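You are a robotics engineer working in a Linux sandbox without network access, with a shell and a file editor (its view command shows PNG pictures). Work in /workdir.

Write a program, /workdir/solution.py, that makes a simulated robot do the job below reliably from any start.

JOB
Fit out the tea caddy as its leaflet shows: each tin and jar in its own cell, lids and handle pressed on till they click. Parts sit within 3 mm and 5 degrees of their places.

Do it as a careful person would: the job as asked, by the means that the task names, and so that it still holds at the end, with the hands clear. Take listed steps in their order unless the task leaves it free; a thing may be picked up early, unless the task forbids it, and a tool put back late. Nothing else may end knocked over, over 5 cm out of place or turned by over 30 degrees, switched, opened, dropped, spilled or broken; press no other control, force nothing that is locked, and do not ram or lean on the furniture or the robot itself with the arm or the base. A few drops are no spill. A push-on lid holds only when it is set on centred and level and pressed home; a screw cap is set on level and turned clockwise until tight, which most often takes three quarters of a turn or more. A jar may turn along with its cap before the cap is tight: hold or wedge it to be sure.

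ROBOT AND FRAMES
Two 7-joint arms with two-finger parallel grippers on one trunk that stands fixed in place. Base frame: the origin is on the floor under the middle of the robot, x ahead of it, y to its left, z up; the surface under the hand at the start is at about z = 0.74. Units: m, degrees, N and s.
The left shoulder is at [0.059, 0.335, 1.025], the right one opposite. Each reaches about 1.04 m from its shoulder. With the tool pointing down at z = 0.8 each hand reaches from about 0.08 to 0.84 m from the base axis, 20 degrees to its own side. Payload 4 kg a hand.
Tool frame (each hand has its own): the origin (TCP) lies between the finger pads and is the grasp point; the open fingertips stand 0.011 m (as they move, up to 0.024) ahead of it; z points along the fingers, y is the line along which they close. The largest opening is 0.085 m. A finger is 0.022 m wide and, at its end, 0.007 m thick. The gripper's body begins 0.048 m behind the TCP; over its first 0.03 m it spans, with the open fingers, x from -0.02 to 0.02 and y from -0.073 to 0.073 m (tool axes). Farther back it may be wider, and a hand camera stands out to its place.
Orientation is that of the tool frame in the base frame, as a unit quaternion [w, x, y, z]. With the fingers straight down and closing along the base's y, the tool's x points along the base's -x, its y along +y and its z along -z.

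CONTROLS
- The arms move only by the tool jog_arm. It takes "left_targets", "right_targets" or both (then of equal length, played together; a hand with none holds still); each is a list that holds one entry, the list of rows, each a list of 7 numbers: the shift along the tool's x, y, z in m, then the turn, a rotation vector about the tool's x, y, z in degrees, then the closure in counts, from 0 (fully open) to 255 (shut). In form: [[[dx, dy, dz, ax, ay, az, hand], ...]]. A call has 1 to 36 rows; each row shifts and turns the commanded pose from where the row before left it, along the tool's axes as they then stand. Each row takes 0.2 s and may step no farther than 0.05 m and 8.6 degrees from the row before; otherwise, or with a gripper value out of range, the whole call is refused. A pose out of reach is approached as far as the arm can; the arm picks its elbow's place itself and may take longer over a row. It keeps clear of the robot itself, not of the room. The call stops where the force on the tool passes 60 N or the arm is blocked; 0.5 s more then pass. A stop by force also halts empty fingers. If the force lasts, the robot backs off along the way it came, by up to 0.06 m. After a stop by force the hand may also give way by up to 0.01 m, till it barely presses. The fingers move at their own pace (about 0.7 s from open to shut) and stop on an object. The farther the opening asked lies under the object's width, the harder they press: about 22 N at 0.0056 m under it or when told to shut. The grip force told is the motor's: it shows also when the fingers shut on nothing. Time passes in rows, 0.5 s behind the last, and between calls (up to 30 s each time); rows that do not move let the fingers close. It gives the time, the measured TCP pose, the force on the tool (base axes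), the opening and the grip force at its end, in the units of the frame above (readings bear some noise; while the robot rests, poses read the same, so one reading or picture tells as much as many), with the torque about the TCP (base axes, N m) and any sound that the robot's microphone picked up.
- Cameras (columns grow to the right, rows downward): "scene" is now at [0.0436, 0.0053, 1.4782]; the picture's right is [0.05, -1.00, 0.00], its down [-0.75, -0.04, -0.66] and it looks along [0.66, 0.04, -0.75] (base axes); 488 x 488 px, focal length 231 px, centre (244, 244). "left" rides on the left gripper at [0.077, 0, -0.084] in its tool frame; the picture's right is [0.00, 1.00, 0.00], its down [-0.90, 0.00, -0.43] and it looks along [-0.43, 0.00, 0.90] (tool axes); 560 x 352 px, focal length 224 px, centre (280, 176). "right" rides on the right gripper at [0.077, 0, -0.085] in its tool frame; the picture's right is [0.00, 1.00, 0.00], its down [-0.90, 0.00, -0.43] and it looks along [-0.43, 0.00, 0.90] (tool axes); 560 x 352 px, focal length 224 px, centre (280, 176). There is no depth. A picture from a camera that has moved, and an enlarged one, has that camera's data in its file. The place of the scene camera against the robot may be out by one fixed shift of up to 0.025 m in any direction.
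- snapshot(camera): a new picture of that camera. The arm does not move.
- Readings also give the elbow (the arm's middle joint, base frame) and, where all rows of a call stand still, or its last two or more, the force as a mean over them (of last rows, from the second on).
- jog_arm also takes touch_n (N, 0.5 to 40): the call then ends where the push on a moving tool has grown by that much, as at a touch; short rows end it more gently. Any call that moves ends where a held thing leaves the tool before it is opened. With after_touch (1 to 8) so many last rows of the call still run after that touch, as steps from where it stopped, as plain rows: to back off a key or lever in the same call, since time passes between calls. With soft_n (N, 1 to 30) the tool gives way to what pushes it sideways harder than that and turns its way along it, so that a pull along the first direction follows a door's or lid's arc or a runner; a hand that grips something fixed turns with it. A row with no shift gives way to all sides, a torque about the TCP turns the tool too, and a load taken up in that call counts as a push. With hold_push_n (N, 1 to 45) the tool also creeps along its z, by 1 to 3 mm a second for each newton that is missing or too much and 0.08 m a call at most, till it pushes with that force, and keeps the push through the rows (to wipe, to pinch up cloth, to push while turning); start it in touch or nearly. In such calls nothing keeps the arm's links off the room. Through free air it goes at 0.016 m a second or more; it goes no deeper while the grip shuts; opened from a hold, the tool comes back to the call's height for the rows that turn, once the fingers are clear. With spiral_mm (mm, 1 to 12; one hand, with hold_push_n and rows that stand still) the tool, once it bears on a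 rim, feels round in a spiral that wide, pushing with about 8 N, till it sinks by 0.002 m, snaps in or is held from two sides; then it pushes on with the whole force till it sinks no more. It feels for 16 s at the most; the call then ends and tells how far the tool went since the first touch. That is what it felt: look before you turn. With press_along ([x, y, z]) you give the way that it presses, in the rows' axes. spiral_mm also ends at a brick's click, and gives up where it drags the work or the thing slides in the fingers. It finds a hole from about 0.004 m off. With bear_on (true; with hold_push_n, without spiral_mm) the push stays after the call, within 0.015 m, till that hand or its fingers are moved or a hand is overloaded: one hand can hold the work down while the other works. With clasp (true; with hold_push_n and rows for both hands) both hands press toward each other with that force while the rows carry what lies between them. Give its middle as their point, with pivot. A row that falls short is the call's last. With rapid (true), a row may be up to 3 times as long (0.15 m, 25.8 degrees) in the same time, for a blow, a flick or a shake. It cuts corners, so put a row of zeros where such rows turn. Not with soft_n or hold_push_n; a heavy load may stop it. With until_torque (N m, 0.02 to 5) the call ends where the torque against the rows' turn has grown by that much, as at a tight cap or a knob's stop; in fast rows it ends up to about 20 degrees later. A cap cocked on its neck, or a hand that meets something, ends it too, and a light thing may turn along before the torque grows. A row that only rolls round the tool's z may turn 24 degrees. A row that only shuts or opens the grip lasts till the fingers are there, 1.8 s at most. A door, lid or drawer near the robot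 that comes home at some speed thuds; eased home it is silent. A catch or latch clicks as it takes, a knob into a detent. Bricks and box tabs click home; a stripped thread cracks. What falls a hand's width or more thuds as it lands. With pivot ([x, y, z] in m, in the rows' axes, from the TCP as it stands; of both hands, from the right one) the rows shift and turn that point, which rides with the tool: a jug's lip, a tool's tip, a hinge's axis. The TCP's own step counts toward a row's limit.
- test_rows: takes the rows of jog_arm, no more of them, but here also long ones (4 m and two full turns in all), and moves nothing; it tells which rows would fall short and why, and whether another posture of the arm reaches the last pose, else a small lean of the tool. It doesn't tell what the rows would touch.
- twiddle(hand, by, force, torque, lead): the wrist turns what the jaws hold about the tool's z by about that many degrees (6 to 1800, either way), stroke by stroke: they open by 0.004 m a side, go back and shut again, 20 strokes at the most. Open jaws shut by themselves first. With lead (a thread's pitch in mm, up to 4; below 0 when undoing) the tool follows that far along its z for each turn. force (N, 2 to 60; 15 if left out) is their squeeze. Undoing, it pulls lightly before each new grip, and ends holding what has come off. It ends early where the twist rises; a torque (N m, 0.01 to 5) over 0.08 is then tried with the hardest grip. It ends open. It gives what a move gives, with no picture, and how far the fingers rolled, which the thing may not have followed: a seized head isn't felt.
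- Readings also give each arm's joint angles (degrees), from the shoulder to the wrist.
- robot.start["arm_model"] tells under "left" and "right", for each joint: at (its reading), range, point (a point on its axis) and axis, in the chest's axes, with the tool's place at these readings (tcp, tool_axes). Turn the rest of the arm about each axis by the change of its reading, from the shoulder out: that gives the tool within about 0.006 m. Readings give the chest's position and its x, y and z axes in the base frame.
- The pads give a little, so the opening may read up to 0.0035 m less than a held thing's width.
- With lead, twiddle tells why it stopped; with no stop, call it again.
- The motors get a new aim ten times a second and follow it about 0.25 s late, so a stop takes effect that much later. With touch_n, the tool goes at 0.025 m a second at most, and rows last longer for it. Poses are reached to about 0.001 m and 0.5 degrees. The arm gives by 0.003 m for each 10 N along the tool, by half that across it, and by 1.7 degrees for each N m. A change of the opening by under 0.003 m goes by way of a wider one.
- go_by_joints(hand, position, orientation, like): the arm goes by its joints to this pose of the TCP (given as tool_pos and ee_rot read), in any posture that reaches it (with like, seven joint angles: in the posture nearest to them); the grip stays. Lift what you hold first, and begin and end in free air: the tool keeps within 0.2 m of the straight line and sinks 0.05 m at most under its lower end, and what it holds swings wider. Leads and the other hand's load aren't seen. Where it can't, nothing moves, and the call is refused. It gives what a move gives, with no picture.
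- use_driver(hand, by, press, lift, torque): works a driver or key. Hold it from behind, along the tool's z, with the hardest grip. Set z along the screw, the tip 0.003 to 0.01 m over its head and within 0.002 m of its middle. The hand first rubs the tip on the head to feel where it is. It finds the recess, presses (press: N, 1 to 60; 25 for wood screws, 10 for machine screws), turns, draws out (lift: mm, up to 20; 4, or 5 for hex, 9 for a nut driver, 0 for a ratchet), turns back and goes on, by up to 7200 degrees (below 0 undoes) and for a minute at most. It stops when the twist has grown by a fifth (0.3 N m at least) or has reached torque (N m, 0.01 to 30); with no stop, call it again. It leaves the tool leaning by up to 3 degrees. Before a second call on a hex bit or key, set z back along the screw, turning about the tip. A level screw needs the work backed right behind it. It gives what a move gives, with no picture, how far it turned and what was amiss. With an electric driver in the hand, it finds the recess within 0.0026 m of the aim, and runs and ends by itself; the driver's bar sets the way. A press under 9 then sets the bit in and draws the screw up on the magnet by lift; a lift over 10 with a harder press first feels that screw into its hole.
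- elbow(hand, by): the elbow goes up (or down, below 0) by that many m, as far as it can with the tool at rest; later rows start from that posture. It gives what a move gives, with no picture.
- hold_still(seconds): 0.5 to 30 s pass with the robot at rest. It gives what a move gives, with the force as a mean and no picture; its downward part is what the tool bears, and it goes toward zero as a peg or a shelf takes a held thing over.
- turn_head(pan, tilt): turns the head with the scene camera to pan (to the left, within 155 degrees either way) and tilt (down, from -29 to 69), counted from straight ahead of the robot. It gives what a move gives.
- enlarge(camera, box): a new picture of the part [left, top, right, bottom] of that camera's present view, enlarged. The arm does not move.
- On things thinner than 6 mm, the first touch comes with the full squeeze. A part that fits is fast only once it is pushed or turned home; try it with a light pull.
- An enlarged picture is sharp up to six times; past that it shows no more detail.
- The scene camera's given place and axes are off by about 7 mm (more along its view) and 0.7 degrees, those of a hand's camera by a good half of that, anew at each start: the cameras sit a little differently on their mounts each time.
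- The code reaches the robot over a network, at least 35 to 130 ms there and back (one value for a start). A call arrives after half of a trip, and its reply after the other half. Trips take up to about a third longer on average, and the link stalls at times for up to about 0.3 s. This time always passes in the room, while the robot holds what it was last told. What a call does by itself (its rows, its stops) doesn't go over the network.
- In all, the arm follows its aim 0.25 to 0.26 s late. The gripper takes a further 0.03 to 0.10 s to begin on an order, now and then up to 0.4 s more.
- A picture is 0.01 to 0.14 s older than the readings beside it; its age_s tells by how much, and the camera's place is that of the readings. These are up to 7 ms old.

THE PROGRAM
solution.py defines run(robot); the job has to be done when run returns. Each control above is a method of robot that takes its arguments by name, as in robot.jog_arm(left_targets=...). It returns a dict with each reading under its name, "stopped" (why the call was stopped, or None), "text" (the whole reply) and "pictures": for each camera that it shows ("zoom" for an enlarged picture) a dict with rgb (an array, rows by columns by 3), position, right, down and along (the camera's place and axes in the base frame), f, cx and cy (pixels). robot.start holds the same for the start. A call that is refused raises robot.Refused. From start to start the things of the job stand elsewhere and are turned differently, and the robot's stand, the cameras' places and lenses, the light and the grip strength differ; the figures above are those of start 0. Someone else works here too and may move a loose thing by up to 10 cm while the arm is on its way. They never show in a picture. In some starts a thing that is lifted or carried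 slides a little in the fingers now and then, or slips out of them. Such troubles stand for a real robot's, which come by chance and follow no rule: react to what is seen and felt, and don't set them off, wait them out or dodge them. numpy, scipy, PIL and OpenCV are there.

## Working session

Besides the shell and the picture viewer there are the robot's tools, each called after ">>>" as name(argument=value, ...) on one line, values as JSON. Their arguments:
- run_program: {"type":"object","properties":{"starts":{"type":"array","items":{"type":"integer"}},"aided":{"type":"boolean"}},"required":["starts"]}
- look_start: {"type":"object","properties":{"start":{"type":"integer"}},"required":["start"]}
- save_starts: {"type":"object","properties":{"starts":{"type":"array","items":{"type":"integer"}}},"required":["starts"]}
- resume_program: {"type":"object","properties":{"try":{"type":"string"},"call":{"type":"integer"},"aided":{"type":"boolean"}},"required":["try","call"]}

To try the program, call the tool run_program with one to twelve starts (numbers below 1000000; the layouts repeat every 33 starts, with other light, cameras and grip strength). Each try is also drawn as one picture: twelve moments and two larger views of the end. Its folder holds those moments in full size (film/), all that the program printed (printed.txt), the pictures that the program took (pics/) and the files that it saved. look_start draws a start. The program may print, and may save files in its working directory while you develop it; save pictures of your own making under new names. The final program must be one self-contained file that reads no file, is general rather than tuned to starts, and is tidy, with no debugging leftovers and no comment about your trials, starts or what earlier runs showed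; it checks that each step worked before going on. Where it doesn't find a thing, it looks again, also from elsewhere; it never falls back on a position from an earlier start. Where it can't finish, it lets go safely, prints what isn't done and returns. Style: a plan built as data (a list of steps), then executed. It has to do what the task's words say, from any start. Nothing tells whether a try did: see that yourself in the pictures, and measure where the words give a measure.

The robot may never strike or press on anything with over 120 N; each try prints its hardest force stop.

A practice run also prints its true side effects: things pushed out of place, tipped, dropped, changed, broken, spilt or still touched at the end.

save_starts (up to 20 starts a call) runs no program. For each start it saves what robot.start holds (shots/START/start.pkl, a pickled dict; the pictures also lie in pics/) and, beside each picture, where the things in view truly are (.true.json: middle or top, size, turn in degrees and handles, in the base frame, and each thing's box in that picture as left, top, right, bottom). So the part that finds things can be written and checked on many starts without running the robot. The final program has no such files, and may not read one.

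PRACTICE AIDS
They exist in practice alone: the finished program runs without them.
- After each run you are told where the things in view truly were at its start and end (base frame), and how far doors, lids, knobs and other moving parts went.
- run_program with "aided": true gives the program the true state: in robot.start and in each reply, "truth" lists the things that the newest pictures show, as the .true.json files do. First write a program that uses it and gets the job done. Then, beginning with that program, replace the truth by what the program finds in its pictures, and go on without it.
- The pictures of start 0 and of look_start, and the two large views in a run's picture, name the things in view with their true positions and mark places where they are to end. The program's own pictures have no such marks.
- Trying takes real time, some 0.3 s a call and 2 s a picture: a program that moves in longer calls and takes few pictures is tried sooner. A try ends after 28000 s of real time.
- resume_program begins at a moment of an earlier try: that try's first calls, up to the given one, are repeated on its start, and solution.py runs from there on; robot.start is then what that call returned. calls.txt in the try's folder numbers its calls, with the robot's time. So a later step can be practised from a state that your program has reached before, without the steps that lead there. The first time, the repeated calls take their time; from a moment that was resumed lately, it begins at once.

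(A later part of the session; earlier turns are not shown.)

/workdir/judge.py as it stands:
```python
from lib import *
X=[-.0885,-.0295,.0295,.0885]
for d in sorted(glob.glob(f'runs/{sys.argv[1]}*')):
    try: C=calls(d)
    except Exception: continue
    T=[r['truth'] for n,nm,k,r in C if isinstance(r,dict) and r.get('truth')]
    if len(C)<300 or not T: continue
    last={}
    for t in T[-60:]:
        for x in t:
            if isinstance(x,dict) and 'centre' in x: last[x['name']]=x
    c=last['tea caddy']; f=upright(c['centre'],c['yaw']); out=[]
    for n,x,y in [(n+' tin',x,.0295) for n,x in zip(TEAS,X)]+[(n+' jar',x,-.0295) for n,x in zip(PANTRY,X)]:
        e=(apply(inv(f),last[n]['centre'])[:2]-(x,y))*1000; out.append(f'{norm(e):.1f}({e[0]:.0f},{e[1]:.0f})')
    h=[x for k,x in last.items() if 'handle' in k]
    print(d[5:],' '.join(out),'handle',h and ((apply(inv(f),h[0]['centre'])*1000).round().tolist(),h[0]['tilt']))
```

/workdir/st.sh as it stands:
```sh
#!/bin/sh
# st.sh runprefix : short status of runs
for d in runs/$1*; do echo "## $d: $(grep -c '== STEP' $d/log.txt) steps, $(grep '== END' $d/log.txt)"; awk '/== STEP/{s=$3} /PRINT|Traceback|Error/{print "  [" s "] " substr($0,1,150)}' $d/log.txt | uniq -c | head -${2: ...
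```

>>> run_program(starts=[64,69,70,71,72,73,74,75,76,77], aided=true)

```text
start 64: the program ran to its end; ended at 847 s after 682 calls; force stops 0; side effects: none; picture: runs/022_start64/film.png
truly, at the start (base frame, m): tea caddy middle [0.525, 0.135, 0.761], turned 175.0 degrees; short divider middle [0.605, 0.47, 0.766], turned 0.0 degrees; short divider middle [0.605, 0.41, 0.766], turned 0.0 degrees; short divider middle [0.605, 0.35, 0.766], turned 0.0 degrees; long divider middle [0.699, 0.41, 0.766], turned -90.0 degrees; black tea tin middle [0.455, -0.278, 0.782], turned 111.0 degrees; green tea tin middle [0.64, -0.112, 0.787], turned -51.0 degrees; mint tea tin middle [0.72, -0.328, 0.787], turned -90.0 degrees; lemon tea tin middle [0.716, -0.211, 0.787], turned -178.0 degrees; coffee jar middle [0.621, -0.004, 0.776], turned 160.0 degrees; cocoa jar middle [0.828, -0.16, 0.776], turned 2.0 degrees; sugar jar middle [0.923, -0.265, 0.776], turned -112.0 degrees; honey jar middle [0.702, -0.008, 0.776], turned 57.0 degrees; tin lid middle [0.643, -0.243, 0.753], turned 160.0 degrees; tin lid middle [0.842, -0.248, 0.748], turned 165.0 degrees; tin lid middle [0.497, 0.001, 0.748], turned 129.0 degrees
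truly, at the end (base frame, m): tea caddy middle [0.526, 0.135, 0.761], turned 174.0 degrees; short divider middle [0.467, 0.141, 0.77], turned -96.0 degrees; short divider middle [0.526, 0.135, 0.77], turned -96.0 degrees; short divider middle [0.585, 0.129, 0.77], turned -96.0 degrees; long divider middle [0.526, 0.135, 0.77], turned -6.0 degrees; black tea tin middle [0.609, 0.097, 0.792], turned 118.0 degrees; green tea tin middle [0.551, 0.103, 0.792], turned -57.0 degrees; mint tea tin middle [0.492, 0.108, 0.792], turned -81.0 degrees; lemon tea tin middle [0.434, 0.114, 0.792], turned -173.0 degrees; coffee jar middle [0.618, 0.155, 0.786], turned 109.0 degrees; cocoa jar middle [0.558, 0.162, 0.786], turned 11.0 degrees; sugar jar middle [0.498, 0.168, 0.786], turned 2.0 degrees; honey jar middle [0.44, 0.173, 0.786], turned -114.0 degrees; tin lid middle [0.551, 0.103, 0.83], turned 138.0 degrees; tin lid middle [0.492, 0.108, 0.83], turned 144.0 degrees; tin lid middle [0.609, 0.097, 0.83], turned 166.0 degrees

start 69: the program ran to its end; ended at 901 s after 741 calls; force stops 0; side effects: none; picture: runs/022_start69/film.png
truly, at the start (base frame, m): tea caddy middle [0.471, 0.142, 0.761], turned 175.0 degrees; short divider middle [0.605, 0.47, 0.766], turned 0.0 degrees; short divider middle [0.605, 0.41, 0.766], turned 0.0 degrees; short divider middle [0.605, 0.35, 0.766], turned 0.0 degrees; long divider middle [0.699, 0.41, 0.766], turned -90.0 degrees; black tea tin middle [0.844, -0.188, 0.782], turned 125.0 degrees; green tea tin middle [0.677, 0.08, 0.782], turned 39.0 degrees; mint tea tin middle [0.72, -0.328, 0.787], turned -90.0 degrees; lemon tea tin middle [0.72, -0.184, 0.787], turned -90.0 degrees; coffee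 jar middle [0.65, -0.266, 0.781], turned -107.0 degrees; cocoa jar middle [0.89, -0.279, 0.776], turned -24.0 degrees; sugar jar middle [0.369, -0.214, 0.776], turned -111.0 degrees; honey jar middle [0.809, -0.306, 0.776], turned -107.0 degrees; tin lid middle [0.565, -0.01, 0.748], turned -43.0 degrees; tin lid middle [0.663, -0.442, 0.748], turned -172.0 degrees; tin lid middle [0.412, -0.088, 0.748], turned 136.0 degrees
truly, at the end (base frame, m): tea caddy middle [0.471, 0.142, 0.761], turned 175.0 degrees; short divider middle [0.412, 0.147, 0.77], turned -95.0 degrees; short divider middle [0.471, 0.141, 0.77], turned -95.0 degrees; short divider middle [0.529, 0.136, 0.77], turned -95.0 degrees; long divider middle [0.471, 0.141, 0.77], turned -5.0 degrees; black tea tin middle [0.556, 0.104, 0.792], turned 176.0 degrees; green tea tin middle [0.496, 0.11, 0.792], turned 49.0 degrees; mint tea tin middle [0.437, 0.114, 0.792], turned -74.0 degrees; lemon tea tin middle [0.38, 0.121, 0.792], turned -90.0 degrees; coffee jar middle [0.562, 0.162, 0.786], turned -52.0 degrees; cocoa jar middle [0.502, 0.168, 0.786], turned -42.0 degrees; sugar jar middle [0.445, 0.174, 0.786], turned -12.0 degrees; honey jar middle [0.387, 0.179, 0.786], turned -153.0 degrees; tin lid middle [0.556, 0.104, 0.83], turned -19.0 degrees; tin lid middle [0.38, 0.121, 0.83], turned -165.0 degrees; tin lid middle [0.496, 0.11, 0.83], turned 176.0 degrees

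start 70: the program ran to its end; ended at 757 s after 630 calls; force stops 0; side effects: none; picture: runs/022_start70/film.png
truly, at the start (base frame, m): tea caddy middle [0.529, 0.122, 0.761], turned 18.0 degrees; short divider middle [0.605, 0.47, 0.766], turned 0.0 degrees; short divider middle [0.605, 0.41, 0.766], turned 0.0 degrees; short divider middle [0.605, 0.35, 0.766], turned 0.0 degrees; long divider middle [0.699, 0.41, 0.766], turned -90.0 degrees; black tea tin middle [0.386, -0.203, 0.782], turned 47.0 degrees; green tea tin middle [0.72, -0.112, 0.787], turned -90.0 degrees; mint tea tin middle [0.847, -0.372, 0.782], turned 112.0 degrees; lemon tea tin middle [0.724, -0.446, 0.782], turned -98.0 degrees; coffee jar middle [0.834, -0.218, 0.776], turned -2.0 degrees; cocoa jar middle [0.642, -0.447, 0.776], turned -70.0 degrees; sugar jar middle [0.64, -0.177, 0.781], turned -18.0 degrees; honey jar middle [0.636, -0.329, 0.781], turned 42.0 degrees; tin lid middle [0.446, -0.115, 0.748], turned -113.0 degrees; tin lid middle [0.419, -0.302, 0.748], turned -99.0 degrees; tin lid middle [0.561, -0.125, 0.753], turned 110.0 degrees
truly, at the end (base frame, m): tea caddy middle [0.529, 0.122, 0.761], turned 18.0 degrees; short divider middle [0.586, 0.141, 0.77], turned -72.0 degrees; short divider middle [0.529, 0.122, 0.77], turned -72.0 degrees; short divider middle [0.473, 0.104, 0.77], turned -72.0 degrees; long divider middle [0.529, 0.122, 0.77], turned 18.0 degrees; black tea tin middle [0.435, 0.124, 0.792], turned 78.0 degrees; green tea tin middle [0.492, 0.141, 0.792], turned -70.0 degrees; mint tea tin middle [0.547, 0.158, 0.792], turned 145.0 degrees; lemon tea tin middle [0.603, 0.178, 0.792], turned -67.0 degrees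; coffee jar middle [0.454, 0.066, 0.786], turned 91.0 degrees; cocoa jar middle [0.509, 0.085, 0.786], turned -82.0 degrees; sugar jar middle [0.566, 0.104, 0.786], turned -60.0 degrees; honey jar middle [0.622, 0.122, 0.786], turned 74.0 degrees; tin lid middle [0.435, 0.124, 0.83], turned -52.0 degrees; tin lid middle [0.603, 0.178, 0.83], turned -22.0 degrees; tin lid middle [0.492, 0.141, 0.83], turned 98.0 degrees

start 71: the program ran to its end; ended at 814 s after 677 calls; force stops 0; side effects: none; picture: runs/022_start71/film.png
truly, at the start (base frame, m): tea caddy middle [0.58, 0.095, 0.761], turned -90.0 degrees; short divider middle [0.605, 0.47, 0.766], turned 0.0 degrees; short divider middle [0.605, 0.41, 0.766], turned 0.0 degrees; short divider middle [0.605, 0.35, 0.766], turned 0.0 degrees; long divider middle [0.699, 0.41, 0.766], turned -90.0 degrees; black tea tin middle [0.66, -0.43, 0.782], turned -5.0 degrees; green tea tin middle [0.715, 0.153, 0.782], turned 14.0 degrees; mint tea tin middle [0.493, -0.399, 0.782], turned 177.0 degrees; lemon tea tin middle [0.85, -0.321, 0.782], turned 42.0 degrees; coffee jar middle [0.714, -0.003, 0.776], turned -87.0 degrees; cocoa jar middle [0.414, -0.079, 0.776], turned 116.0 degrees; sugar jar middle [0.703, -0.166, 0.781], turned -163.0 degrees; honey jar middle [0.716, 0.075, 0.776], turned 6.0 degrees; tin lid middle [0.566, -0.106, 0.753], turned 107.0 degrees; tin lid middle [0.459, 0.21, 0.748], turned -110.0 degrees; tin lid middle [0.716, -0.256, 0.753], turned -18.0 degrees
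truly, at the end (base frame, m): tea caddy middle [0.58, 0.095, 0.761], turned -90.0 degrees; short divider middle [0.58, 0.036, 0.77], turned 0.0 degrees; short divider middle [0.58, 0.095, 0.77], turned 0.0 degrees; short divider middle [0.58, 0.154, 0.77], turned 0.0 degrees; long divider middle [0.58, 0.095, 0.77], turned -90.0 degrees; black tea tin middle [0.609, 0.185, 0.792], turned 21.0 degrees; green tea tin middle [0.61, 0.125, 0.792], turned -48.0 degrees; mint tea tin middle [0.608, 0.067, 0.792], turned -95.0 degrees; lemon tea tin middle [0.609, 0.006, 0.792], turned 102.0 degrees; coffee jar middle [0.551, 0.184, 0.786], turned -87.0 degrees; cocoa jar middle [0.551, 0.125, 0.786], turned -139.0 degrees; sugar jar middle [0.551, 0.064, 0.786], turned -134.0 degrees; honey jar middle [0.551, 0.006, 0.786], turned 67.0 degrees; tin lid middle [0.61, 0.125, 0.83], turned 152.0 degrees; tin lid middle [0.609, 0.185, 0.83], turned -144.0 degrees; tin lid middle [0.609, 0.006, 0.83], turned 73.0 degrees

start 72: the program ran to its end; ended at 903 s after 679 calls; force stops 0; side effects: none; picture: runs/022_start72/film.png
truly, at the start (base frame, m): tea caddy middle [0.58, 0.095, 0.761], turned -90.0 degrees; short divider middle [0.605, 0.47, 0.766], turned 0.0 degrees; short divider middle [0.605, 0.41, 0.766], turned 0.0 degrees; short divider middle [0.605, 0.35, 0.766], turned 0.0 degrees; long divider middle [0.699, 0.41, 0.766], turned -90.0 degrees; black tea tin middle [0.692, -0.444, 0.782], turned 14.0 degrees; green tea tin middle [0.72, -0.112, 0.787], turned -90.0 degrees; mint tea tin middle [0.419, -0.222, 0.782], turned -17.0 degrees; lemon tea tin middle [0.456, 0.044, 0.782], turned 82.0 degrees; coffee jar middle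 [0.58, -0.32, 0.781], turned 36.0 degrees; cocoa jar middle [0.599, -0.119, 0.781], turned -179.0 degrees; sugar jar middle [0.718, -0.02, 0.776], turned -171.0 degrees; honey jar middle [0.703, 0.077, 0.776], turned 153.0 degrees; tin lid middle [0.861, -0.194, 0.748], turned -34.0 degrees; tin lid middle [0.607, -0.433, 0.748], turned -34.0 degrees; tin lid middle [0.356, -0.348, 0.748], turned 130.0 degrees
truly, at the end (base frame, m): tea caddy middle [0.58, 0.095, 0.761], turned -90.0 degrees; short divider middle [0.58, 0.036, 0.77], turned 0.0 degrees; short divider middle [0.58, 0.095, 0.77], turned 0.0 degrees; short divider middle [0.58, 0.154, 0.77], turned 0.0 degrees; long divider middle [0.58, 0.095, 0.77], turned -90.0 degrees; black tea tin middle [0.608, 0.182, 0.792], turned 89.0 degrees; green tea tin middle [0.609, 0.123, 0.792], turned -41.0 degrees; mint tea tin middle [0.609, 0.066, 0.792], turned -32.0 degrees; lemon tea tin middle [0.609, 0.006, 0.792], turned 112.0 degrees; coffee jar middle [0.55, 0.183, 0.786], turned 21.0 degrees; cocoa jar middle [0.551, 0.125, 0.786], turned 118.0 degrees; sugar jar middle [0.55, 0.065, 0.786], turned -156.0 degrees; honey jar middle [0.551, 0.007, 0.786], turned 123.0 degrees; tin lid middle [0.608, 0.182, 0.83], turned -3.0 degrees; tin lid middle [0.609, 0.006, 0.83], turned 72.0 degrees; tin lid middle [0.609, 0.066, 0.83], turned 132.0 degrees

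start 73: the program ran to its end; ended at 885 s after 739 calls; force stops 0; side effects: none; picture: runs/022_start73/film.png
truly, at the start (base frame, m): tea caddy middle [0.58, 0.095, 0.761], turned -90.0 degrees; short divider middle [0.605, 0.47, 0.766], turned 0.0 degrees; short divider middle [0.605, 0.41, 0.766], turned 0.0 degrees; short divider middle [0.605, 0.35, 0.766], turned 0.0 degrees; long divider middle [0.699, 0.41, 0.766], turned -90.0 degrees; black tea tin middle [0.837, -0.167, 0.782], turned -29.0 degrees; green tea tin middle [0.702, -0.001, 0.782], turned -134.0 degrees; mint tea tin middle [0.369, -0.192, 0.782], turned 19.0 degrees; lemon tea tin middle [0.845, -0.276, 0.782], turned -71.0 degrees; coffee jar middle [0.813, -0.373, 0.776], turned 156.0 degrees; cocoa jar middle [0.45, 0.151, 0.776], turned 89.0 degrees; sugar jar middle [0.64, -0.112, 0.781], turned -90.0 degrees; honey jar middle [0.464, -0.116, 0.776], turned -132.0 degrees; tin lid middle [0.706, -0.221, 0.753], turned -89.0 degrees; tin lid middle [0.565, -0.22, 0.753], turned 78.0 degrees; tin lid middle [0.669, -0.44, 0.748], turned 74.0 degrees
truly, at the end (base frame, m): tea caddy middle [0.58, 0.095, 0.761], turned -90.0 degrees; short divider middle [0.58, 0.036, 0.77], turned 0.0 degrees; short divider middle [0.58, 0.095, 0.77], turned 0.0 degrees; short divider middle [0.58, 0.154, 0.77], turned 0.0 degrees; long divider middle [0.58, 0.095, 0.77], turned -90.0 degrees; black tea tin middle [0.609, 0.184, 0.792], turned -1.0 degrees; green tea tin middle [0.609, 0.124, 0.792], turned -107.0 degrees; mint tea tin middle [0.61, 0.064, 0.792], turned 6.0 degrees; lemon tea tin middle [0.609, 0.005, 0.792], turned -11.0 degrees; coffee jar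 middle [0.55, 0.183, 0.786], turned -175.0 degrees; cocoa jar middle [0.55, 0.125, 0.786], turned 74.0 degrees; sugar jar middle [0.55, 0.065, 0.786], turned -59.0 degrees; honey jar middle [0.55, 0.006, 0.786], turned -132.0 degrees; tin lid middle [0.609, 0.124, 0.83], turned -44.0 degrees; tin lid middle [0.609, 0.184, 0.83], turned 60.0 degrees; tin lid middle [0.609, 0.005, 0.83], turned 148.0 degrees

start 74: the program ran to its end; ended at 866 s after 729 calls; force stops 0; side effects: none; picture: runs/022_start74/film.png
truly, at the start (base frame, m): tea caddy middle [0.58, 0.145, 0.761], turned -90.0 degrees; short divider middle [0.611, 0.524, 0.766], turned 0.0 degrees; short divider middle [0.611, 0.464, 0.766], turned 0.0 degrees; short divider middle [0.611, 0.404, 0.766], turned 0.0 degrees; long divider middle [0.705, 0.464, 0.766], turned -90.0 degrees; black tea tin middle [0.836, -0.31, 0.782], turned -140.0 degrees; green tea tin middle [0.387, 0.016, 0.782], turned 83.0 degrees; mint tea tin middle [0.794, -0.178, 0.782], turned 88.0 degrees; lemon tea tin middle [0.728, -0.396, 0.782], turned 26.0 degrees; coffee jar middle [0.71, -0.128, 0.781], turned -95.0 degrees; cocoa jar middle [0.497, -0.333, 0.776], turned -152.0 degrees; sugar jar middle [0.717, 0.138, 0.776], turned 140.0 degrees; honey jar middle [0.711, 0.046, 0.776], turned -175.0 degrees; tin lid middle [0.351, -0.059, 0.748], turned 93.0 degrees; tin lid middle [0.694, -0.258, 0.753], turned 149.0 degrees; tin lid middle [0.608, -0.197, 0.753], turned 82.0 degrees
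truly, at the end (base frame, m): tea caddy middle [0.58, 0.145, 0.761], turned -90.0 degrees; short divider middle [0.58, 0.086, 0.77], turned 0.0 degrees; short divider middle [0.58, 0.145, 0.77], turned 0.0 degrees; short divider middle [0.58, 0.204, 0.77], turned 0.0 degrees; long divider middle [0.579, 0.146, 0.77], turned 90.0 degrees; black tea tin middle [0.609, 0.234, 0.792], turned -79.0 degrees; green tea tin middle [0.61, 0.175, 0.792], turned 55.0 degrees; mint tea tin middle [0.609, 0.116, 0.792], turned 135.0 degrees; lemon tea tin middle [0.61, 0.057, 0.792], turned 104.0 degrees; coffee jar middle [0.55, 0.235, 0.786], turned -81.0 degrees; cocoa jar middle [0.55, 0.176, 0.786], turned -47.0 degrees; sugar jar middle [0.551, 0.116, 0.786], turned 110.0 degrees; honey jar middle [0.55, 0.057, 0.786], turned 170.0 degrees; tin lid middle [0.609, 0.234, 0.83], turned 108.0 degrees; tin lid middle [0.609, 0.116, 0.83], turned 134.0 degrees; tin lid middle [0.61, 0.175, 0.83], turned 70.0 degrees

start 75: the program ran to its end; ended at 928 s after 736 calls; force stops 0; side effects: none; picture: runs/022_start75/film.png
truly, at the start (base frame, m): tea caddy middle [0.53, 0.114, 0.761], turned 21.0 degrees; short divider middle [0.655, 0.47, 0.766], turned 0.0 degrees; short divider middle [0.655, 0.41, 0.766], turned 0.0 degrees; short divider middle [0.655, 0.35, 0.766], turned 0.0 degrees; long divider middle [0.749, 0.41, 0.766], turned -90.0 degrees; black tea tin middle [0.77, -0.256, 0.787], turned -90.0 degrees; green tea tin middle [0.875, -0.29, 0.782], turned 53.0 degrees; mint tea tin middle [0.604, -0.227, 0.787], turned -105.0 degrees; lemon tea tin middle [0.614, -0.11, 0.787], turned 102.0 degrees; coffee jar middle [0.498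, -0.359, 0.776], turned 161.0 degrees; cocoa jar middle [0.745, 0.115, 0.776], turned -132.0 degrees; sugar jar middle [0.726, -0.175, 0.781], turned 77.0 degrees; honey jar middle [0.69, -0.256, 0.781], turned -90.0 degrees; tin lid middle [0.437, -0.154, 0.748], turned -71.0 degrees; tin lid middle [0.721, -0.101, 0.753], turned 75.0 degrees; tin lid middle [0.873, -0.175, 0.748], turned -111.0 degrees
truly, at the end (base frame, m): tea caddy middle [0.53, 0.114, 0.761], turned 21.0 degrees; short divider middle [0.585, 0.135, 0.77], turned -69.0 degrees; short divider middle [0.53, 0.114, 0.77], turned -69.0 degrees; short divider middle [0.474, 0.093, 0.77], turned -69.0 degrees; long divider middle [0.529, 0.113, 0.77], turned -159.0 degrees; black tea tin middle [0.436, 0.11, 0.792], turned -67.0 degrees; green tea tin middle [0.49, 0.13, 0.792], turned 71.0 degrees; mint tea tin middle [0.546, 0.152, 0.792], turned -87.0 degrees; lemon tea tin middle [0.602, 0.172, 0.792], turned 158.0 degrees; coffee jar middle [0.458, 0.055, 0.786], turned -103.0 degrees; cocoa jar middle [0.513, 0.076, 0.786], turned -21.0 degrees; sugar jar middle [0.568, 0.096, 0.786], turned 38.0 degrees; honey jar middle [0.623, 0.117, 0.786], turned -39.0 degrees; tin lid middle [0.436, 0.11, 0.83], turned -3.0 degrees; tin lid middle [0.49, 0.13, 0.83], turned 7.0 degrees; tin lid middle [0.602, 0.172, 0.83], turned -118.0 degrees

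start 76: the program ran to its end; ended at 898 s after 708 calls; force stops 0; side effects: none; picture: runs/022_start76/film.png
truly, at the start (base frame, m): tea caddy middle [0.58, 0.095, 0.761], turned -90.0 degrees; short divider middle [0.605, 0.47, 0.766], turned 0.0 degrees; short divider middle [0.605, 0.41, 0.766], turned 0.0 degrees; short divider middle [0.605, 0.35, 0.766], turned 0.0 degrees; long divider middle [0.699, 0.41, 0.766], turned -90.0 degrees; black tea tin middle [0.645, -0.243, 0.787], turned 117.0 degrees; green tea tin middle [0.699, 0.2, 0.782], turned -164.0 degrees; mint tea tin middle [0.65, -0.149, 0.787], turned -105.0 degrees; lemon tea tin middle [0.826, -0.294, 0.782], turned -114.0 degrees; coffee jar middle [0.36, -0.182, 0.776], turned 34.0 degrees; cocoa jar middle [0.444, -0.113, 0.776], turned 155.0 degrees; sugar jar middle [0.71, 0.068, 0.776], turned 0.0 degrees; honey jar middle [0.739, -0.442, 0.776], turned -72.0 degrees; tin lid middle [0.447, 0.088, 0.748], turned 88.0 degrees; tin lid middle [0.46, -0.413, 0.748], turned 99.0 degrees; tin lid middle [0.869, -0.182, 0.748], turned 46.0 degrees
truly, at the end (base frame, m): tea caddy middle [0.58, 0.095, 0.761], turned -90.0 degrees; short divider middle [0.579, 0.036, 0.77], turned 0.0 degrees; short divider middle [0.58, 0.095, 0.77], turned 0.0 degrees; short divider middle [0.58, 0.154, 0.77], turned 0.0 degrees; long divider middle [0.579, 0.095, 0.77], turned -90.0 degrees; black tea tin middle [0.608, 0.183, 0.792], turned 132.0 degrees; green tea tin middle [0.609, 0.124, 0.792], turned 138.0 degrees; mint tea tin middle [0.611, 0.065, 0.792], turned -44.0 degrees; lemon tea tin middle [0.608, 0.006, 0.792], turned -55.0 degrees; coffee jar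 middle [0.55, 0.183, 0.786], turned 79.0 degrees; cocoa jar middle [0.551, 0.124, 0.786], turned -99.0 degrees; sugar jar middle [0.55, 0.066, 0.786], turned -30.0 degrees; honey jar middle [0.551, 0.007, 0.786], turned 78.0 degrees; tin lid middle [0.608, 0.183, 0.83], turned 72.0 degrees; tin lid middle [0.608, 0.006, 0.83], turned -156.0 degrees; tin lid middle [0.611, 0.065, 0.83], turned 91.0 degrees

start 77: the program ran to its end; ended at 871 s after 715 calls; force stops 0; side effects: none; picture: runs/022_start77/film.png
truly, at the start (base frame, m): tea caddy middle [0.455, 0.06, 0.761], turned -5.0 degrees; short divider middle [0.605, 0.42, 0.766], turned 0.0 degrees; short divider middle [0.605, 0.36, 0.766], turned 0.0 degrees; short divider middle [0.605, 0.3, 0.766], turned 0.0 degrees; long divider middle [0.699, 0.36, 0.766], turned -90.0 degrees; black tea tin middle [0.626, -0.077, 0.782], turned -70.0 degrees; green tea tin middle [0.666, 0.042, 0.782], turned 87.0 degrees; mint tea tin middle [0.359, -0.263, 0.782], turned -13.0 degrees; lemon tea tin middle [0.761, -0.479, 0.782], turned -102.0 degrees; coffee jar middle [0.909, -0.269, 0.776], turned 63.0 degrees; cocoa jar middle [0.401, -0.492, 0.776], turned 41.0 degrees; sugar jar middle [0.735, -0.209, 0.781], turned 164.0 degrees; honey jar middle [0.713, -0.084, 0.776], turned -109.0 degrees; tin lid middle [0.447, -0.298, 0.748], turned 13.0 degrees; tin lid middle [0.829, -0.228, 0.748], turned 77.0 degrees; tin lid middle [0.449, -0.119, 0.748], turned -18.0 degrees
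truly, at the end (base frame, m): tea caddy middle [0.455, 0.06, 0.761], turned -5.0 degrees; short divider middle [0.514, 0.054, 0.77], turned -95.0 degrees; short divider middle [0.455, 0.06, 0.77], turned -95.0 degrees; short divider middle [0.396, 0.065, 0.77], turned -95.0 degrees; long divider middle [0.455, 0.06, 0.77], turned -5.0 degrees; black tea tin middle [0.368, 0.097, 0.792], turned -49.0 degrees; green tea tin middle [0.427, 0.092, 0.792], turned 98.0 degrees; mint tea tin middle [0.486, 0.087, 0.792], turned 56.0 degrees; lemon tea tin middle [0.546, 0.083, 0.792], turned -81.0 degrees; coffee jar middle [0.364, 0.037, 0.786], turned -166.0 degrees; cocoa jar middle [0.422, 0.034, 0.786], turned 21.0 degrees; sugar jar middle [0.482, 0.028, 0.786], turned -80.0 degrees; honey jar middle [0.541, 0.023, 0.786], turned -84.0 degrees; tin lid middle [0.486, 0.087, 0.83], turned 85.0 degrees; tin lid middle [0.546, 0.083, 0.83], turned 56.0 degrees; tin lid middle [0.368, 0.097, 0.83], turned 18.0 degrees
```

```bash
cd /workdir && ./st.sh 022 && python judge.py 022
```

```text
## runs/022_start64: 17 steps, == END 682 847.1 cpu 77 real 1052 MB 224
      1   [16] PRINT The caddy is fitted out.
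## runs/022_start69: 21 steps, == END 741 901.3 cpu 84 real 1116 MB 223
      1   [8] PRINT the black tea does not sit well and is set in again
      1   [10] PRINT the mint tea does not sit well and is set in again
      1   [11] PRINT the lemon tea does not sit well and is set in again
      1   [13] PRINT cocoa: the cocoa is not as it was
      1   [16] PRINT The caddy is fitted out.
## runs/022_start70: 17 steps, == END 630 757.4 cpu 73 real 948 MB 224
      1   [16] PRINT The caddy is fitted out.
## runs/022_start71: 19 steps, == END 677 814.1 cpu 78 real 1012 MB 224
      1   [5] PRINT green tea: the green tea is not as it was
      1   [9] PRINT the green tea does not sit well and is set in again
      1   [16] PRINT The caddy is fitted out.
## runs/022_start72: 18 steps, == END 679 902.8 cpu 89 real 1079 MB 225
      1   [13] PRINT cocoa: the cocoa slipped out of the hand
      1   [16] PRINT The caddy is fitted out.
## runs/022_start73: 21 steps, == END 739 885.2 cpu 77 real 1072 MB 224
      1   [4] PRINT the black tea does not sit well and is set in again
      1   [7] PRINT lemon tea: the lid is not as it was
      1   [10] PRINT the mint tea does not sit well and is set in again
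      1   [14] PRINT the sugar does not sit well and is set in again
      1   [16] PRINT The caddy is fitted out.
## runs/022_start74: 21 steps, == END 729 865.6 cpu 73 real 1043 MB 226
      1   [6] PRINT the green tea does not sit well and is set in again
      1   [14] PRINT the mint tea does not sit well and is set in again
      1   [15] PRINT the lemon tea does not sit well and is set in again
      1   [7] PRINT the green tea does not sit well and is set in again
      1   [16] PRINT The caddy is fitted out.
## runs/022_start75: 20 steps, == END 736 927.8 cpu 80 real 1126 MB 253
      1   [8] PRINT the black tea does not sit well and is set in again
      1   [4] PRINT the black tea does not sit well and is set in again
      1   [13] PRINT the mint tea does not sit well and is set in again
      1   [16] PRINT The caddy is fitted out.
## runs/022_start76: 19 steps, == END 708 898.1 cpu 73 real 1077 MB 224
      1   [10] PRINT the mint tea does not sit well and is set in again
      1   [12] PRINT the black tea does not sit well and is set in again
      1   [16] PRINT The caddy is fitted out.
## runs/022_start77: 20 steps, == END 715 871.0 cpu 78 real 1080 MB 223
      1   [6] PRINT mint tea: the mint tea is not as it was
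      1   [11] PRINT the lemon tea does not sit well and is set in again
      1   [13] PRINT the black tea does not sit well and is set in again
      1   [16] PRINT The caddy is fitted out.
022_start64 2.0(2,-0) 1.3(1,-0) 1.7(1,1) 1.3(1,1) 0.9(-1,-0) 0.9(0,-1) 1.8(2,-0) 1.2(1,1) handle []
022_start69 1.1(1,1) 1.8(2,0) 2.4(2,1) 0.7(0,-1) 1.7(-0,2) 1.3(1,1) 0.8(-1,-0) 1.6(-2,-0) handle []
022_start70 1.5(-0,1) 0.2(0,0) 1.5(-1,-1) 1.2(-1,1) 0.6(-0,-1) 1.1(-1,0) 1.0(0,1) 0.8(-0,1) handle []
022_start71 1.6(-2,-0) 0.7(-1,1) 2.1(-2,-1) 0.7(1,-0) 0.7(-1,1) 0.7(-1,1) 1.6(1,1) 0.7(1,1) handle []
022_start72 2.1(1,-1) 1.6(2,-0) 0.7(-1,-0) 0.7(1,-0) 0.7(0,-0) 0.7(-1,1) 0.7(0,-0) 0.7(-1,1) handle []
022_start73 0.7(-1,-0) 0.7(1,-0) 1.6(2,1) 1.6(2,-0) 0.7(0,-0) 0.7(-1,-0) 0.7(0,-0) 0.7(1,-0) handle []
022_start74 0.7(-1,-0) 0.7(-1,1) 0.7(-1,-0) 0.7(-1,1) 1.6(-2,-0) 1.6(-2,-0) 0.7(-1,1) 0.7(-1,-0) handle []
022_start75 0.8(-1,0) 2.1(-2,-0) 1.0(-1,0) 1.3(-0,-1) 0.3(0,0) 0.1(0,0) 1.0(-0,-1) 1.2(-1,-1) handle []
022_start76 1.6(0,-1) 0.7(1,-0) 1.6(1,2) 1.6(1,-1) 0.7(0,-0) 0.7(0,1) 0.7(-1,-0) 0.7(-1,1) handle []
022_start77 1.4(-1,-0) 1.2(-1,-0) 1.0(-1,0) 1.4(0,1) 1.4(-0,-1) 1.3(-1,1) 0.2(0,-0) 0.4(0,0) handle []
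```

View /workdir/runs/022_start74/film.png

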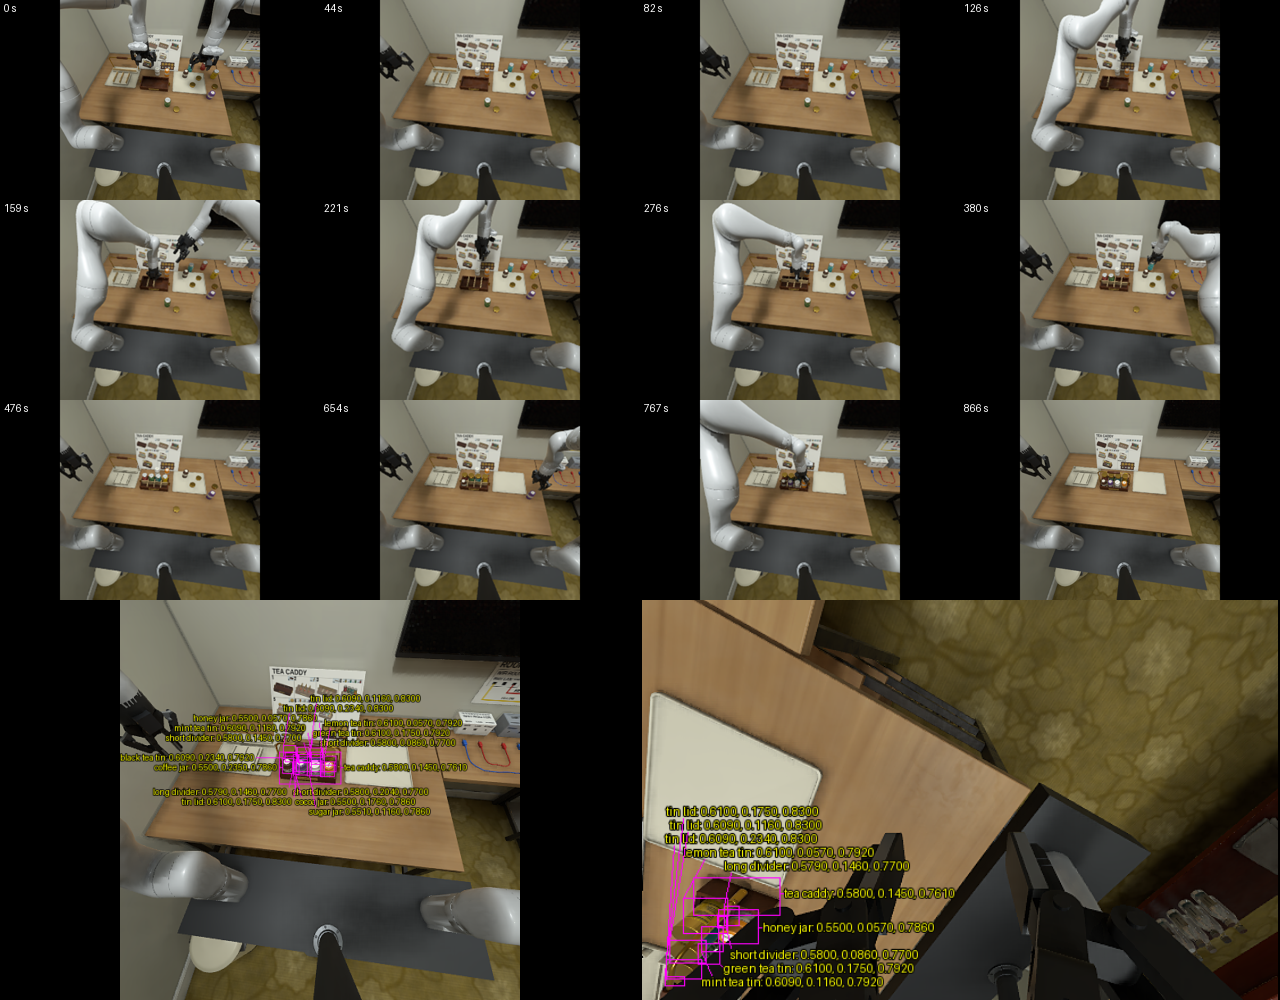

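```bash
cd /workdir && ls runs/022_start74 | head -30; ls runs/022_start74/film; cat runs/022_start74/printed.txt; grep -n "OFF\|PRINT\|== STEP" runs/022_start74/log.txt | cut -c1-160; cat judge.py; du -sh runs; df -h /workdir | tail -1
```

```text
calls.pkl
calls.txt
film
film.png
log.txt
pics
printed.txt
solution.py
state119.pkl
state157.pkl
state215.pkl
state249.pkl
state286.pkl
state321.pkl
state339.pkl
state376.pkl
state408.pkl
state42.pkl
state440.pkl
state475.pkl
state507.pkl
state539.pkl
state569.pkl
state603.pkl
state623.pkl
state655.pkl
state676.pkl
state695.pkl
state79.pkl
00_0s.png
01_44s.png
02_82s.png
03_126s.png
04_159s.png
05_221s.png
06_276s.png
07_380s.png
08_476s.png
09_654s.png
10_767s.png
11_866s.png
32:== STEP 0 short divider call 42 t 64.9 cpu 25
79:   OFF 
80:== STEP 1 short divider call 79 t 121.4 cpu 27
130:   OFF 
131:== STEP 2 short divider call 119 t 169.0 cpu 29
180:   OFF 
181:== STEP 3 long divider call 157 t 209.8 cpu 31
256:   OFF 
257:== STEP 4 black tea call 215 t 285.5 cpu 42
302:   OFF black 0.0
303:== STEP 5 green tea call 249 t 324.6 cpu 43
350:   OFF black 0.0 green 1.7
351:== STEP 6 mint tea call 286 t 364.6 cpu 45
399:PRINT the green tea does not sit well and is set in again
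400:   OFF black 0.0 mint  0.4
401:== STEP 5 green tea call 321 t 403.0 cpu 47
428:   OFF black 0.9 mint  0.5 green 1.2
429:== STEP 7 lemon tea call 339 t 427.6 cpu 48
479:   OFF black 0.9 mint  0.4 green 0.9 lemon 1.7
480:== STEP 8 lid call 376 t 468.9 cpu 49
524:   OFF black 0.8 mint  0.4 green 1.2 lemon 1.4
525:== STEP 9 lid call 408 t 504.8 cpu 51
573:   OFF black 0.6 mint  0.4 green 1.2 lemon 1.4
574:== STEP 10 lid call 440 t 539.5 cpu 53
624:   OFF black 0.6 mint  1.6 green 1.5 lemon 1.6
625:== STEP 11 lid call 475 t 581.1 cpu 55
671:   OFF black 0.6 mint  1.5 green 1.5 lemon 1.9
672:== STEP 12 coffee call 507 t 613.4 cpu 57
717:   OFF black 0.6 mint  1.5 green 1.5 lemon 1.9 coffe 1.2
718:== STEP 13 cocoa call 539 t 648.6 cpu 58
763:   OFF black 0.6 mint  1.6 green 1.4 lemon 1.9 coffe 1.2 cocoa 1.5
764:== STEP 14 sugar call 569 t 684.8 cpu 60
816:PRINT the mint tea does not sit well and is set in again
817:   OFF black 0.3 green 1.7 lemon 1.9 coffe 1.4 cocoa 1.8 sugar 0.2
818:== STEP 6 mint tea call 603 t 725.0 cpu 62
851:   OFF black 0.2 green 2.0 lemon 2.0 coffe 1.3 cocoa 1.8 sugar 0.2 mint  0.3
852:== STEP 15 honey call 623 t 744.7 cpu 63
903:PRINT the lemon tea does not sit well and is set in again
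904:   OFF black 0.2 green 2.0 coffe 1.2 cocoa 1.8 sugar 0.3 mint  0.2 honey 0.5
905:== STEP 7 lemon tea call 655 t 780.0 cpu 66
939:PRINT the green tea does not sit well and is set in again
940:   OFF black 0.3 coffe 1.3 cocoa 2.0 sugar 0.5 mint  0.3 honey 0.8 lemon 0.9
941:== STEP 5 green tea call 676 t 803.7 cpu 67
973:   OFF black 0.5 coffe 1.3 cocoa 1.7 sugar 0.3 mint  0.3 honey 0.5 lemon 1.1 green 1.0
974:== STEP 16 handle call 695 t 822.3 cpu 68
1025:   OFF black 0.9 coffe 1.3 cocoa 1.7 sugar 0.4 mint  0.3 honey 0.4 lemon 1.0 green 0.9
1027:PRINT The caddy is fitted out.
from lib import *
X=[-.0885,-.0295,.0295,.0885]
for d in sorted(glob.glob(f'runs/{sys.argv[1]}*')):
    try: C=calls(d)
    except Exception: continue
    T=[r['truth'] for n,nm,k,r in C if isinstance(r,dict) and r.get('truth')]
    if len(C)<300 or not T: continue
    last={}
    for t in T[-60:]:
        for x in t:
            if isinstance(x,dict) and 'centre' in x: last[x['name']]=x
    c=last['tea caddy']; f=upright(c['centre'],c['yaw']); out=[]
    for n,x,y in [(n+' tin',x,.0295) for n,x in zip(TEAS,X)]+[(n+' jar',x,-.0295) for n,x in zip(PANTRY,X)]:
        e=(apply(inv(f),last[n]['centre'])[:2]-(x,y))*1000; out.append(f'{norm(e):.1f}({e[0]:.0f},{e[1]:.0f})')
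    h=[x for k,x in last.items() if 'handle' in k]
    print(d[5:],' '.join(out),'handle',h and ((apply(inv(f),h[0]['centre'])*1000).round().tolist(),h[0]['tilt']))
3.9G	runs
/dev/vda        252G  5.3G   76G   7% /
```

```bash
cd /workdir && for d in runs/01[3-9]* runs/02*; do if [ -f $d/log.txt ] && ! grep -q "def inject\|DROPS" $d/solution.py; then grep -B1 "TROUBLE.*\(slipped\|not seen in the hand\)" $d/log.txt | grep -v "^--" | cut -c1-170 | sed "s|^|${d#runs/} |"; fi; done | head -60; cat dev/drop.py dev/_cfg.py | head -60; ls runs | wc -l
```

```text
016_start0 157 220.5 jog l 3  [0.6981, 0.3911, 0.8137] F [0.0, 0.3, -0.4] w 0.0001  
016_start0 !! TROUBLE the long divider slipped out of the hand
016_start5 207 287.9 jog l 4  [0.6063, 0.4712, 0.8217] F [0.0, 0.0, -0.7] w 0.0  
016_start5 !! TROUBLE the short divider slipped out of the hand
017_start8 170 246.5 jog l 4  [0.7041, 0.4477, 0.8155] F [-0.7, -0.2, 0.0] w 0.0 : the held thing left the tool; the comman 
017_start8 !! TROUBLE the long divider slipped out of the hand
017_start8 579 746.8 jog l 4  [0.7165, 0.1375, 0.8496] F [0.3, 0.0, 0.1] w 0.0001 : the held thing left the tool; the comman 
017_start8 !! TROUBLE the sugar slipped out of the hand
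018_start11 122 176.8 jog l 1  [0.6064, 0.4184, 0.8506] F [-0.4, -0.3, -0.3] w 0.0002  
018_start11 !! TROUBLE the short divider slipped out of the hand
018_start11 271 418.6 jog r 1  [0.6476, -0.0542, 0.8711] F [-0.1, -0.1, 0.3] w 0.0  
018_start11 !! TROUBLE the green tea slipped out of the hand
018_start11 333 497.0 jog l 1  [0.4768, 0.048, 0.9303] F [-0.1, 0.3, -0.6] w 0.0  
018_start11 !! TROUBLE the mint tea slipped out of the hand
018_start11 600 997.5 jog r 1  [0.3924, 0.0555, 0.9226] F [-0.6, 1.2, -0.8] w 0.0001  
018_start11 !! TROUBLE the lid slipped out of the hand
018_start11 688 1127.7 jog l 1  [0.4436, -0.2961, 0.8254] F [0.0, -0.5, -0.8] w 0.0  
018_start11 !! TROUBLE the lid slipped out of the hand
018_start11 845 1354.0 jog r 4  [0.8977, -0.2675, 0.8516] F [-1.4, -1.0, 0.4] w 0.0001 ): the held thing left the tool; the comma 
018_start11 !! TROUBLE the coffee slipped out of the hand
018_start11 874 1390.0 jog r 1  [0.7303, -0.17, 0.9283] F [-0.5, -0.5, -0.5] w 0.0  
018_start11 !! TROUBLE the coffee slipped out of the hand
018_start11 924 1457.5 jog r 1  [0.4043, -0.3683, 0.9327] F [-0.6, 0.2, 0.5] w 0.0  
018_start11 !! TROUBLE the cocoa slipped out of the hand
018_start11 1068 1641.9 jog r 1  [0.6926, -0.0902, 0.9243] F [-0.2, 0.2, 0.5] w 0.0  
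018_start11 !! TROUBLE the honey slipped out of the hand
018_start11 1716 2904.1 jog l 1  [0.6388, 0.2516, 1.0147] F [-0.4, 0.2, 0.3] w 0.0  
018_start11 !! TROUBLE the handle slipped out of the hand
018_start12 61 112.3 jog l 1  [0.3988, 0.077, 0.895] F [0.5, -0.5, -0.3] w 0.0002  
018_start12 !! TROUBLE the short divider slipped out of the hand
018_start12 353 500.0 jog r 1  [0.4199, 0.0993, 0.8688] F [-0.2, 0.1, 0.5] w 0.0001  
018_start12 !! TROUBLE the short divider slipped out of the hand
018_start12 760 1089.6 jog r 1  [0.7105, -0.1608, 0.9365] F [0.0, -0.3, 0.2] w 0.0002  
018_start12 !! TROUBLE the black tea slipped out of the hand
018_start12 846 1212.4 jog r 1  [0.7195, -0.024, 0.874] F [0.1, -0.5, -0.3] w 0.0  
018_start12 !! TROUBLE the green tea slipped out of the hand
018_start12 924 1304.6 jog r 1  [0.5236, 0.033, 0.9263] F [-0.5, 0.8, 0.1] w 0.0001  
018_start12 !! TROUBLE the mint tea slipped out of the hand
018_start12 1035 1455.6 jog r 1  [0.6535, 0.0276, 0.8239] F [0.5, -0.2, 0.0] w 0.0  
018_start12 !! TROUBLE the lid slipped out of the hand
018_start12 1710 2780.9 jog l 6  [0.5165, 0.3417, 0.9416] F [-0.3, 0.2, -0.5] w 0.0001 : the held thing left the tool; the comman {'heard': 'thud'}
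018_start12 !! TROUBLE the coffee slipped out of the hand
018_start12 2264 3760.4 jog l 1  [0.5257, 0.1003, 0.9395] F [-0.2, 0.4, -0.5] w 0.0002  
018_start12 !! TROUBLE the sugar slipped out of the hand
018_start12 2512 4059.6 jog r 1  [0.5592, 0.0329, 0.9365] F [0.4, 0.3, 0.2] w 0.0  
018_start12 !! TROUBLE the honey slipped out of the hand
018_start14 58 107.5 jog l 1  [0.6015, 0.2629, 0.8917] F [0.5, -0.9, 0.6] w 0.0  
018_start14 !! TROUBLE the short divider slipped out of the hand
018_start14 197 283.8 jog l 1  [0.628, 0.3946, 0.8293] F [0.5, -0.2, 0.7] w 0.0  
018_start14 !! TROUBLE the long divider slipped out of the hand
018_start14 288 422.8 jog r 1  [0.6117, 0.0296, 0.9317] F [0.8, -0.3, 0.2] w 0.0  
018_start14 !! TROUBLE the black tea slipped out of the hand
018_start14 453 637.1 jog r 1  [0.4664, 0.0397, 0.9341] F [-0.1, -0.2, -0.3] w 0.0001  
018_start14 !! TROUBLE the lemon tea slipped out of the hand
018_start14 512 713.8 jog r 1  [0.5596, -0.0753, 0.8873] F [0.0, 0.4, 0.2] w 0.0002  
018_start14 !! TROUBLE the lid slipped out of the hand
018_start14 778 1042.9 jog l 1  [0.4746, 0.0183, 0.8963] F [-0.7, 0.0, -0.3] w 0.0  
018_start14 !! TROUBLE the lid slipped out of the hand
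018_start14 1035 1360.2 jog l 1  [0.4516, -0.0188, 0.8245] F [0.5, 0.2, -0.1] w 0.0  
018_start14 !! TROUBLE the lid slipped out of the hand

# ---- development: let parts fall on purpose
DROP_PARTS=None; DROP_ROWS=(5,24); DROP_SHARE=1.0; SKIP=()
_rng=None; _due={}; _dropped=set(); _cur=[None]
_targets=Arm.targets; _follow=Arm.follow; _pick=Handler.pick
def pick(self,thing,grasp):
    global _rng
    if _rng is None: _rng=np.random.default_rng(int(abs(self.rig.robot.start['right_tool_pos'][0])*1e4)+int(self.world.caddy.frame[0,3]*1e6))
    _pick(self,thing,grasp); _due.clear()
    if _cur[0] not in _dropped and (DROP_PARTS is None or _cur[0] in DROP_PARTS) and _rng.random()<DROP_SHARE:
        _due[grasp.arm]=int(_rng.integers(*DROP_ROWS))
Handler.pick=pick
def follow(self,way,**o):
    self._inject=None
    if self in _due and self.held and not o and len(way)<=37:
        n=len(way)-1
        if _due[self]<n:
            k=_due.pop(self); _dropped.add(_cur[0]); log('   DROP',self.held.name,'foot',(way[k]@self.hold.frame)[:3,3]*1000)
            cut=way[:k+4]; cut=cut+[cut[-1]]*(k+4-len(cut)); self._inject=k
            self.rig.call('jog_arm',**self.targets(cut)); self._inject=None; self.aim=self.pose
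            return _follow(self,[self.aim]*2)
        _due[self]-=n
    elif o: _due.pop(self,None)
    return _follow(self,way,**o)
def targets(self,way):
    t=_targets(self,way); k=getattr(self,'_inject',None)
    if k is not None:
        for row in t[self.side+'_targets'][0][k:]: row[6]=int(np.interp(self.hold.width+.012,[0,0.0185,0.049,0.0686,FULL_OPENING],[255,200,110,50,0]))
    return t
Arm.follow=follow; Arm.targets=targets
def _run(robot):
    f=Fitter(robot); attempts=f.attempts; troubled=False; failed=[]
    for k in SKIP: f.done[PLAN[k]]=None
    while f.pending():
        step=f.pending()[0]; k=_cur[0]=PLAN.index(step); attempts[step]+=1
        if attempts[step]>5 or (step.onto and f.base(step) is f.world.caddy):
            log('!! GIVE UP',k,step); failed.append(k); f.done[step]=None
            if not f.world.surveyed: break
            try:
                f.withdraw()
                if any(a.held for a in f.rig.arms): break
            except Exception: log(_tb.format_exc())
            f.world.lost.clear(); continue
        try:
            if not f.world.surveyed: f.world.survey()
            elif troubled: f.recover()
            troubled=False; f.carry_out(step)
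        except Trouble as t: print(f'{step}: {t}'); troubled=True
    f.withdraw(); print('FAILED',failed)
DROP_SHARE=0.6; DROP_ROWS=(5,18)
91
```

```bash
cd /workdir && for d in runs/0[01]* runs/02*; do if [ -f $d/log.txt ] && ! grep -q "DROP_SHARE" $d/solution.py; then grep -B1 "TROUBLE.*\(slipped\|not seen in the hand\)" $d/log.txt | grep -v "^--" | paste - - | awk -v d=${d#runs/} '{print d, $0}' | sed 's/F \[.*TROUBLE//' | cut -c1-140; fi; done; echo; for d in runs/01[6-7]* runs/02*; do echo -n "${d#runs/}:$(awk '/M held/ && /True/ {gsub(/[][]/," "); for(i=1;i<=NF;i++) if($i=="d"){ if (($(i+1)^2+$(i+2)^2+$(i+3)^2)>16) n++ }} END{print n+0}' $d/log.txt) "; done
```

```text
016_start0 157 220.5 jog l 3  [0.6981, 0.3911, 0.8137]  the long divider slipped out of the hand
016_start5 207 287.9 jog l 4  [0.6063, 0.4712, 0.8217]  the short divider slipped out of the hand
017_start8 170 246.5 jog l 4  [0.7041, 0.4477, 0.8155]  the long divider slipped out of the hand
017_start8 579 746.8 jog l 4  [0.7165, 0.1375, 0.8496]  the sugar slipped out of the hand
019_start46 632 762.6 jog r 4  [0.4463, -0.261, 0.8509]  the sugar slipped out of the hand
019_start50 173 242.8 jog l 4  [0.6997, 0.3948, 0.8129]  the long divider slipped out of the hand
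019_start50 290 390.6 jog r 4  [0.5653, -0.2548, 0.8605]  the green tea slipped out of the hand
019_start50 383 504.0 jog l 8  [0.6065, 0.0066, 0.9321]  the lemon tea slipped out of the hand
019_start50 417 561.4 jog r 19  [0.5911, -0.0913, 0.8909]  the lemon tea slipped out of the hand
019_start52 53 94.9 jog l 4  [0.6074, 0.301, 0.8214]  the short divider slipped out of the hand
019_start52 354 442.6 jog r 4  [0.9131, -0.2937, 0.8529]  the lemon tea slipped out of the hand
019_start54 352 474.4 jog l 4  [0.555, -0.1405, 0.8679]  the lemon tea slipped out of the hand
019_start56 54 98.2 jog l 4  [0.6082, 0.35, 0.8329]  the short divider slipped out of the hand
019_start56 633 772.8 jog l 4  [0.4144, -0.1099, 0.8806]  the sugar slipped out of the hand
020_start60 282 486.9 jog r 1  [0.6572, -0.378, 0.9137]  the mint tea slipped out of the hand
020_start60 646 1012.0 jog r 4  [0.4616, 0.0833, 0.848]  the honey slipped out of the hand
020_start60 704 1095.7 jog l 4  [0.7375, 0.4626, 0.9267]  the handle slipped out of the hand
020_start61 172 314.1 jog l 4  [0.6069, 0.4696, 0.8519]  the short divider slipped out of the hand
021_start50 139 202.4 jog l 4  [0.6053, 0.4705, 0.8212]  the short divider slipped out of the hand
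021_start63 501 651.4 jog l 12  [0.6728, -0.2752, 0.9249]  the coffee slipped out of the hand
021_start68 183 253.3 jog l 11  [0.6101, 0.3399, 0.8896]  the long divider slipped out of the hand
021_start68 319 467.4 jog r 4  [0.8909, -0.312, 0.8547]  the green tea slipped out of the hand
022_start72 519 687.0 jog r 16  [0.5259, -0.1464, 0.9226]  the cocoa slipped out of the hand

016_start0:1 016_start1:2 016_start2:0 016_start3:3 016_start5:2 016_start6:0 017_start0:4 017_start10:0 017_start3:2 017_start5:1 017_start6:4 017_start8:1 020_start49:3 020_start50:0 020_start51:0 020_start52:0 020_start57:1 020_start58:0 020_start59:1 020_start60:3 020_start61:1 020_start62:1 020_start63:1 020_start64:0 021_start50:0 021_start51:1 021_start52:0 021_start58:5 021_start63:0 021_start64:3 021_start65:1 021_start66:1 021_start67:0 021_start68:0 022_start64:0 022_start69:2 022_start70:2 022_start71:0 022_start72:1 022_start73:3 022_start74:1 022_start75:2 022_start76:3 022_start77:2 
```

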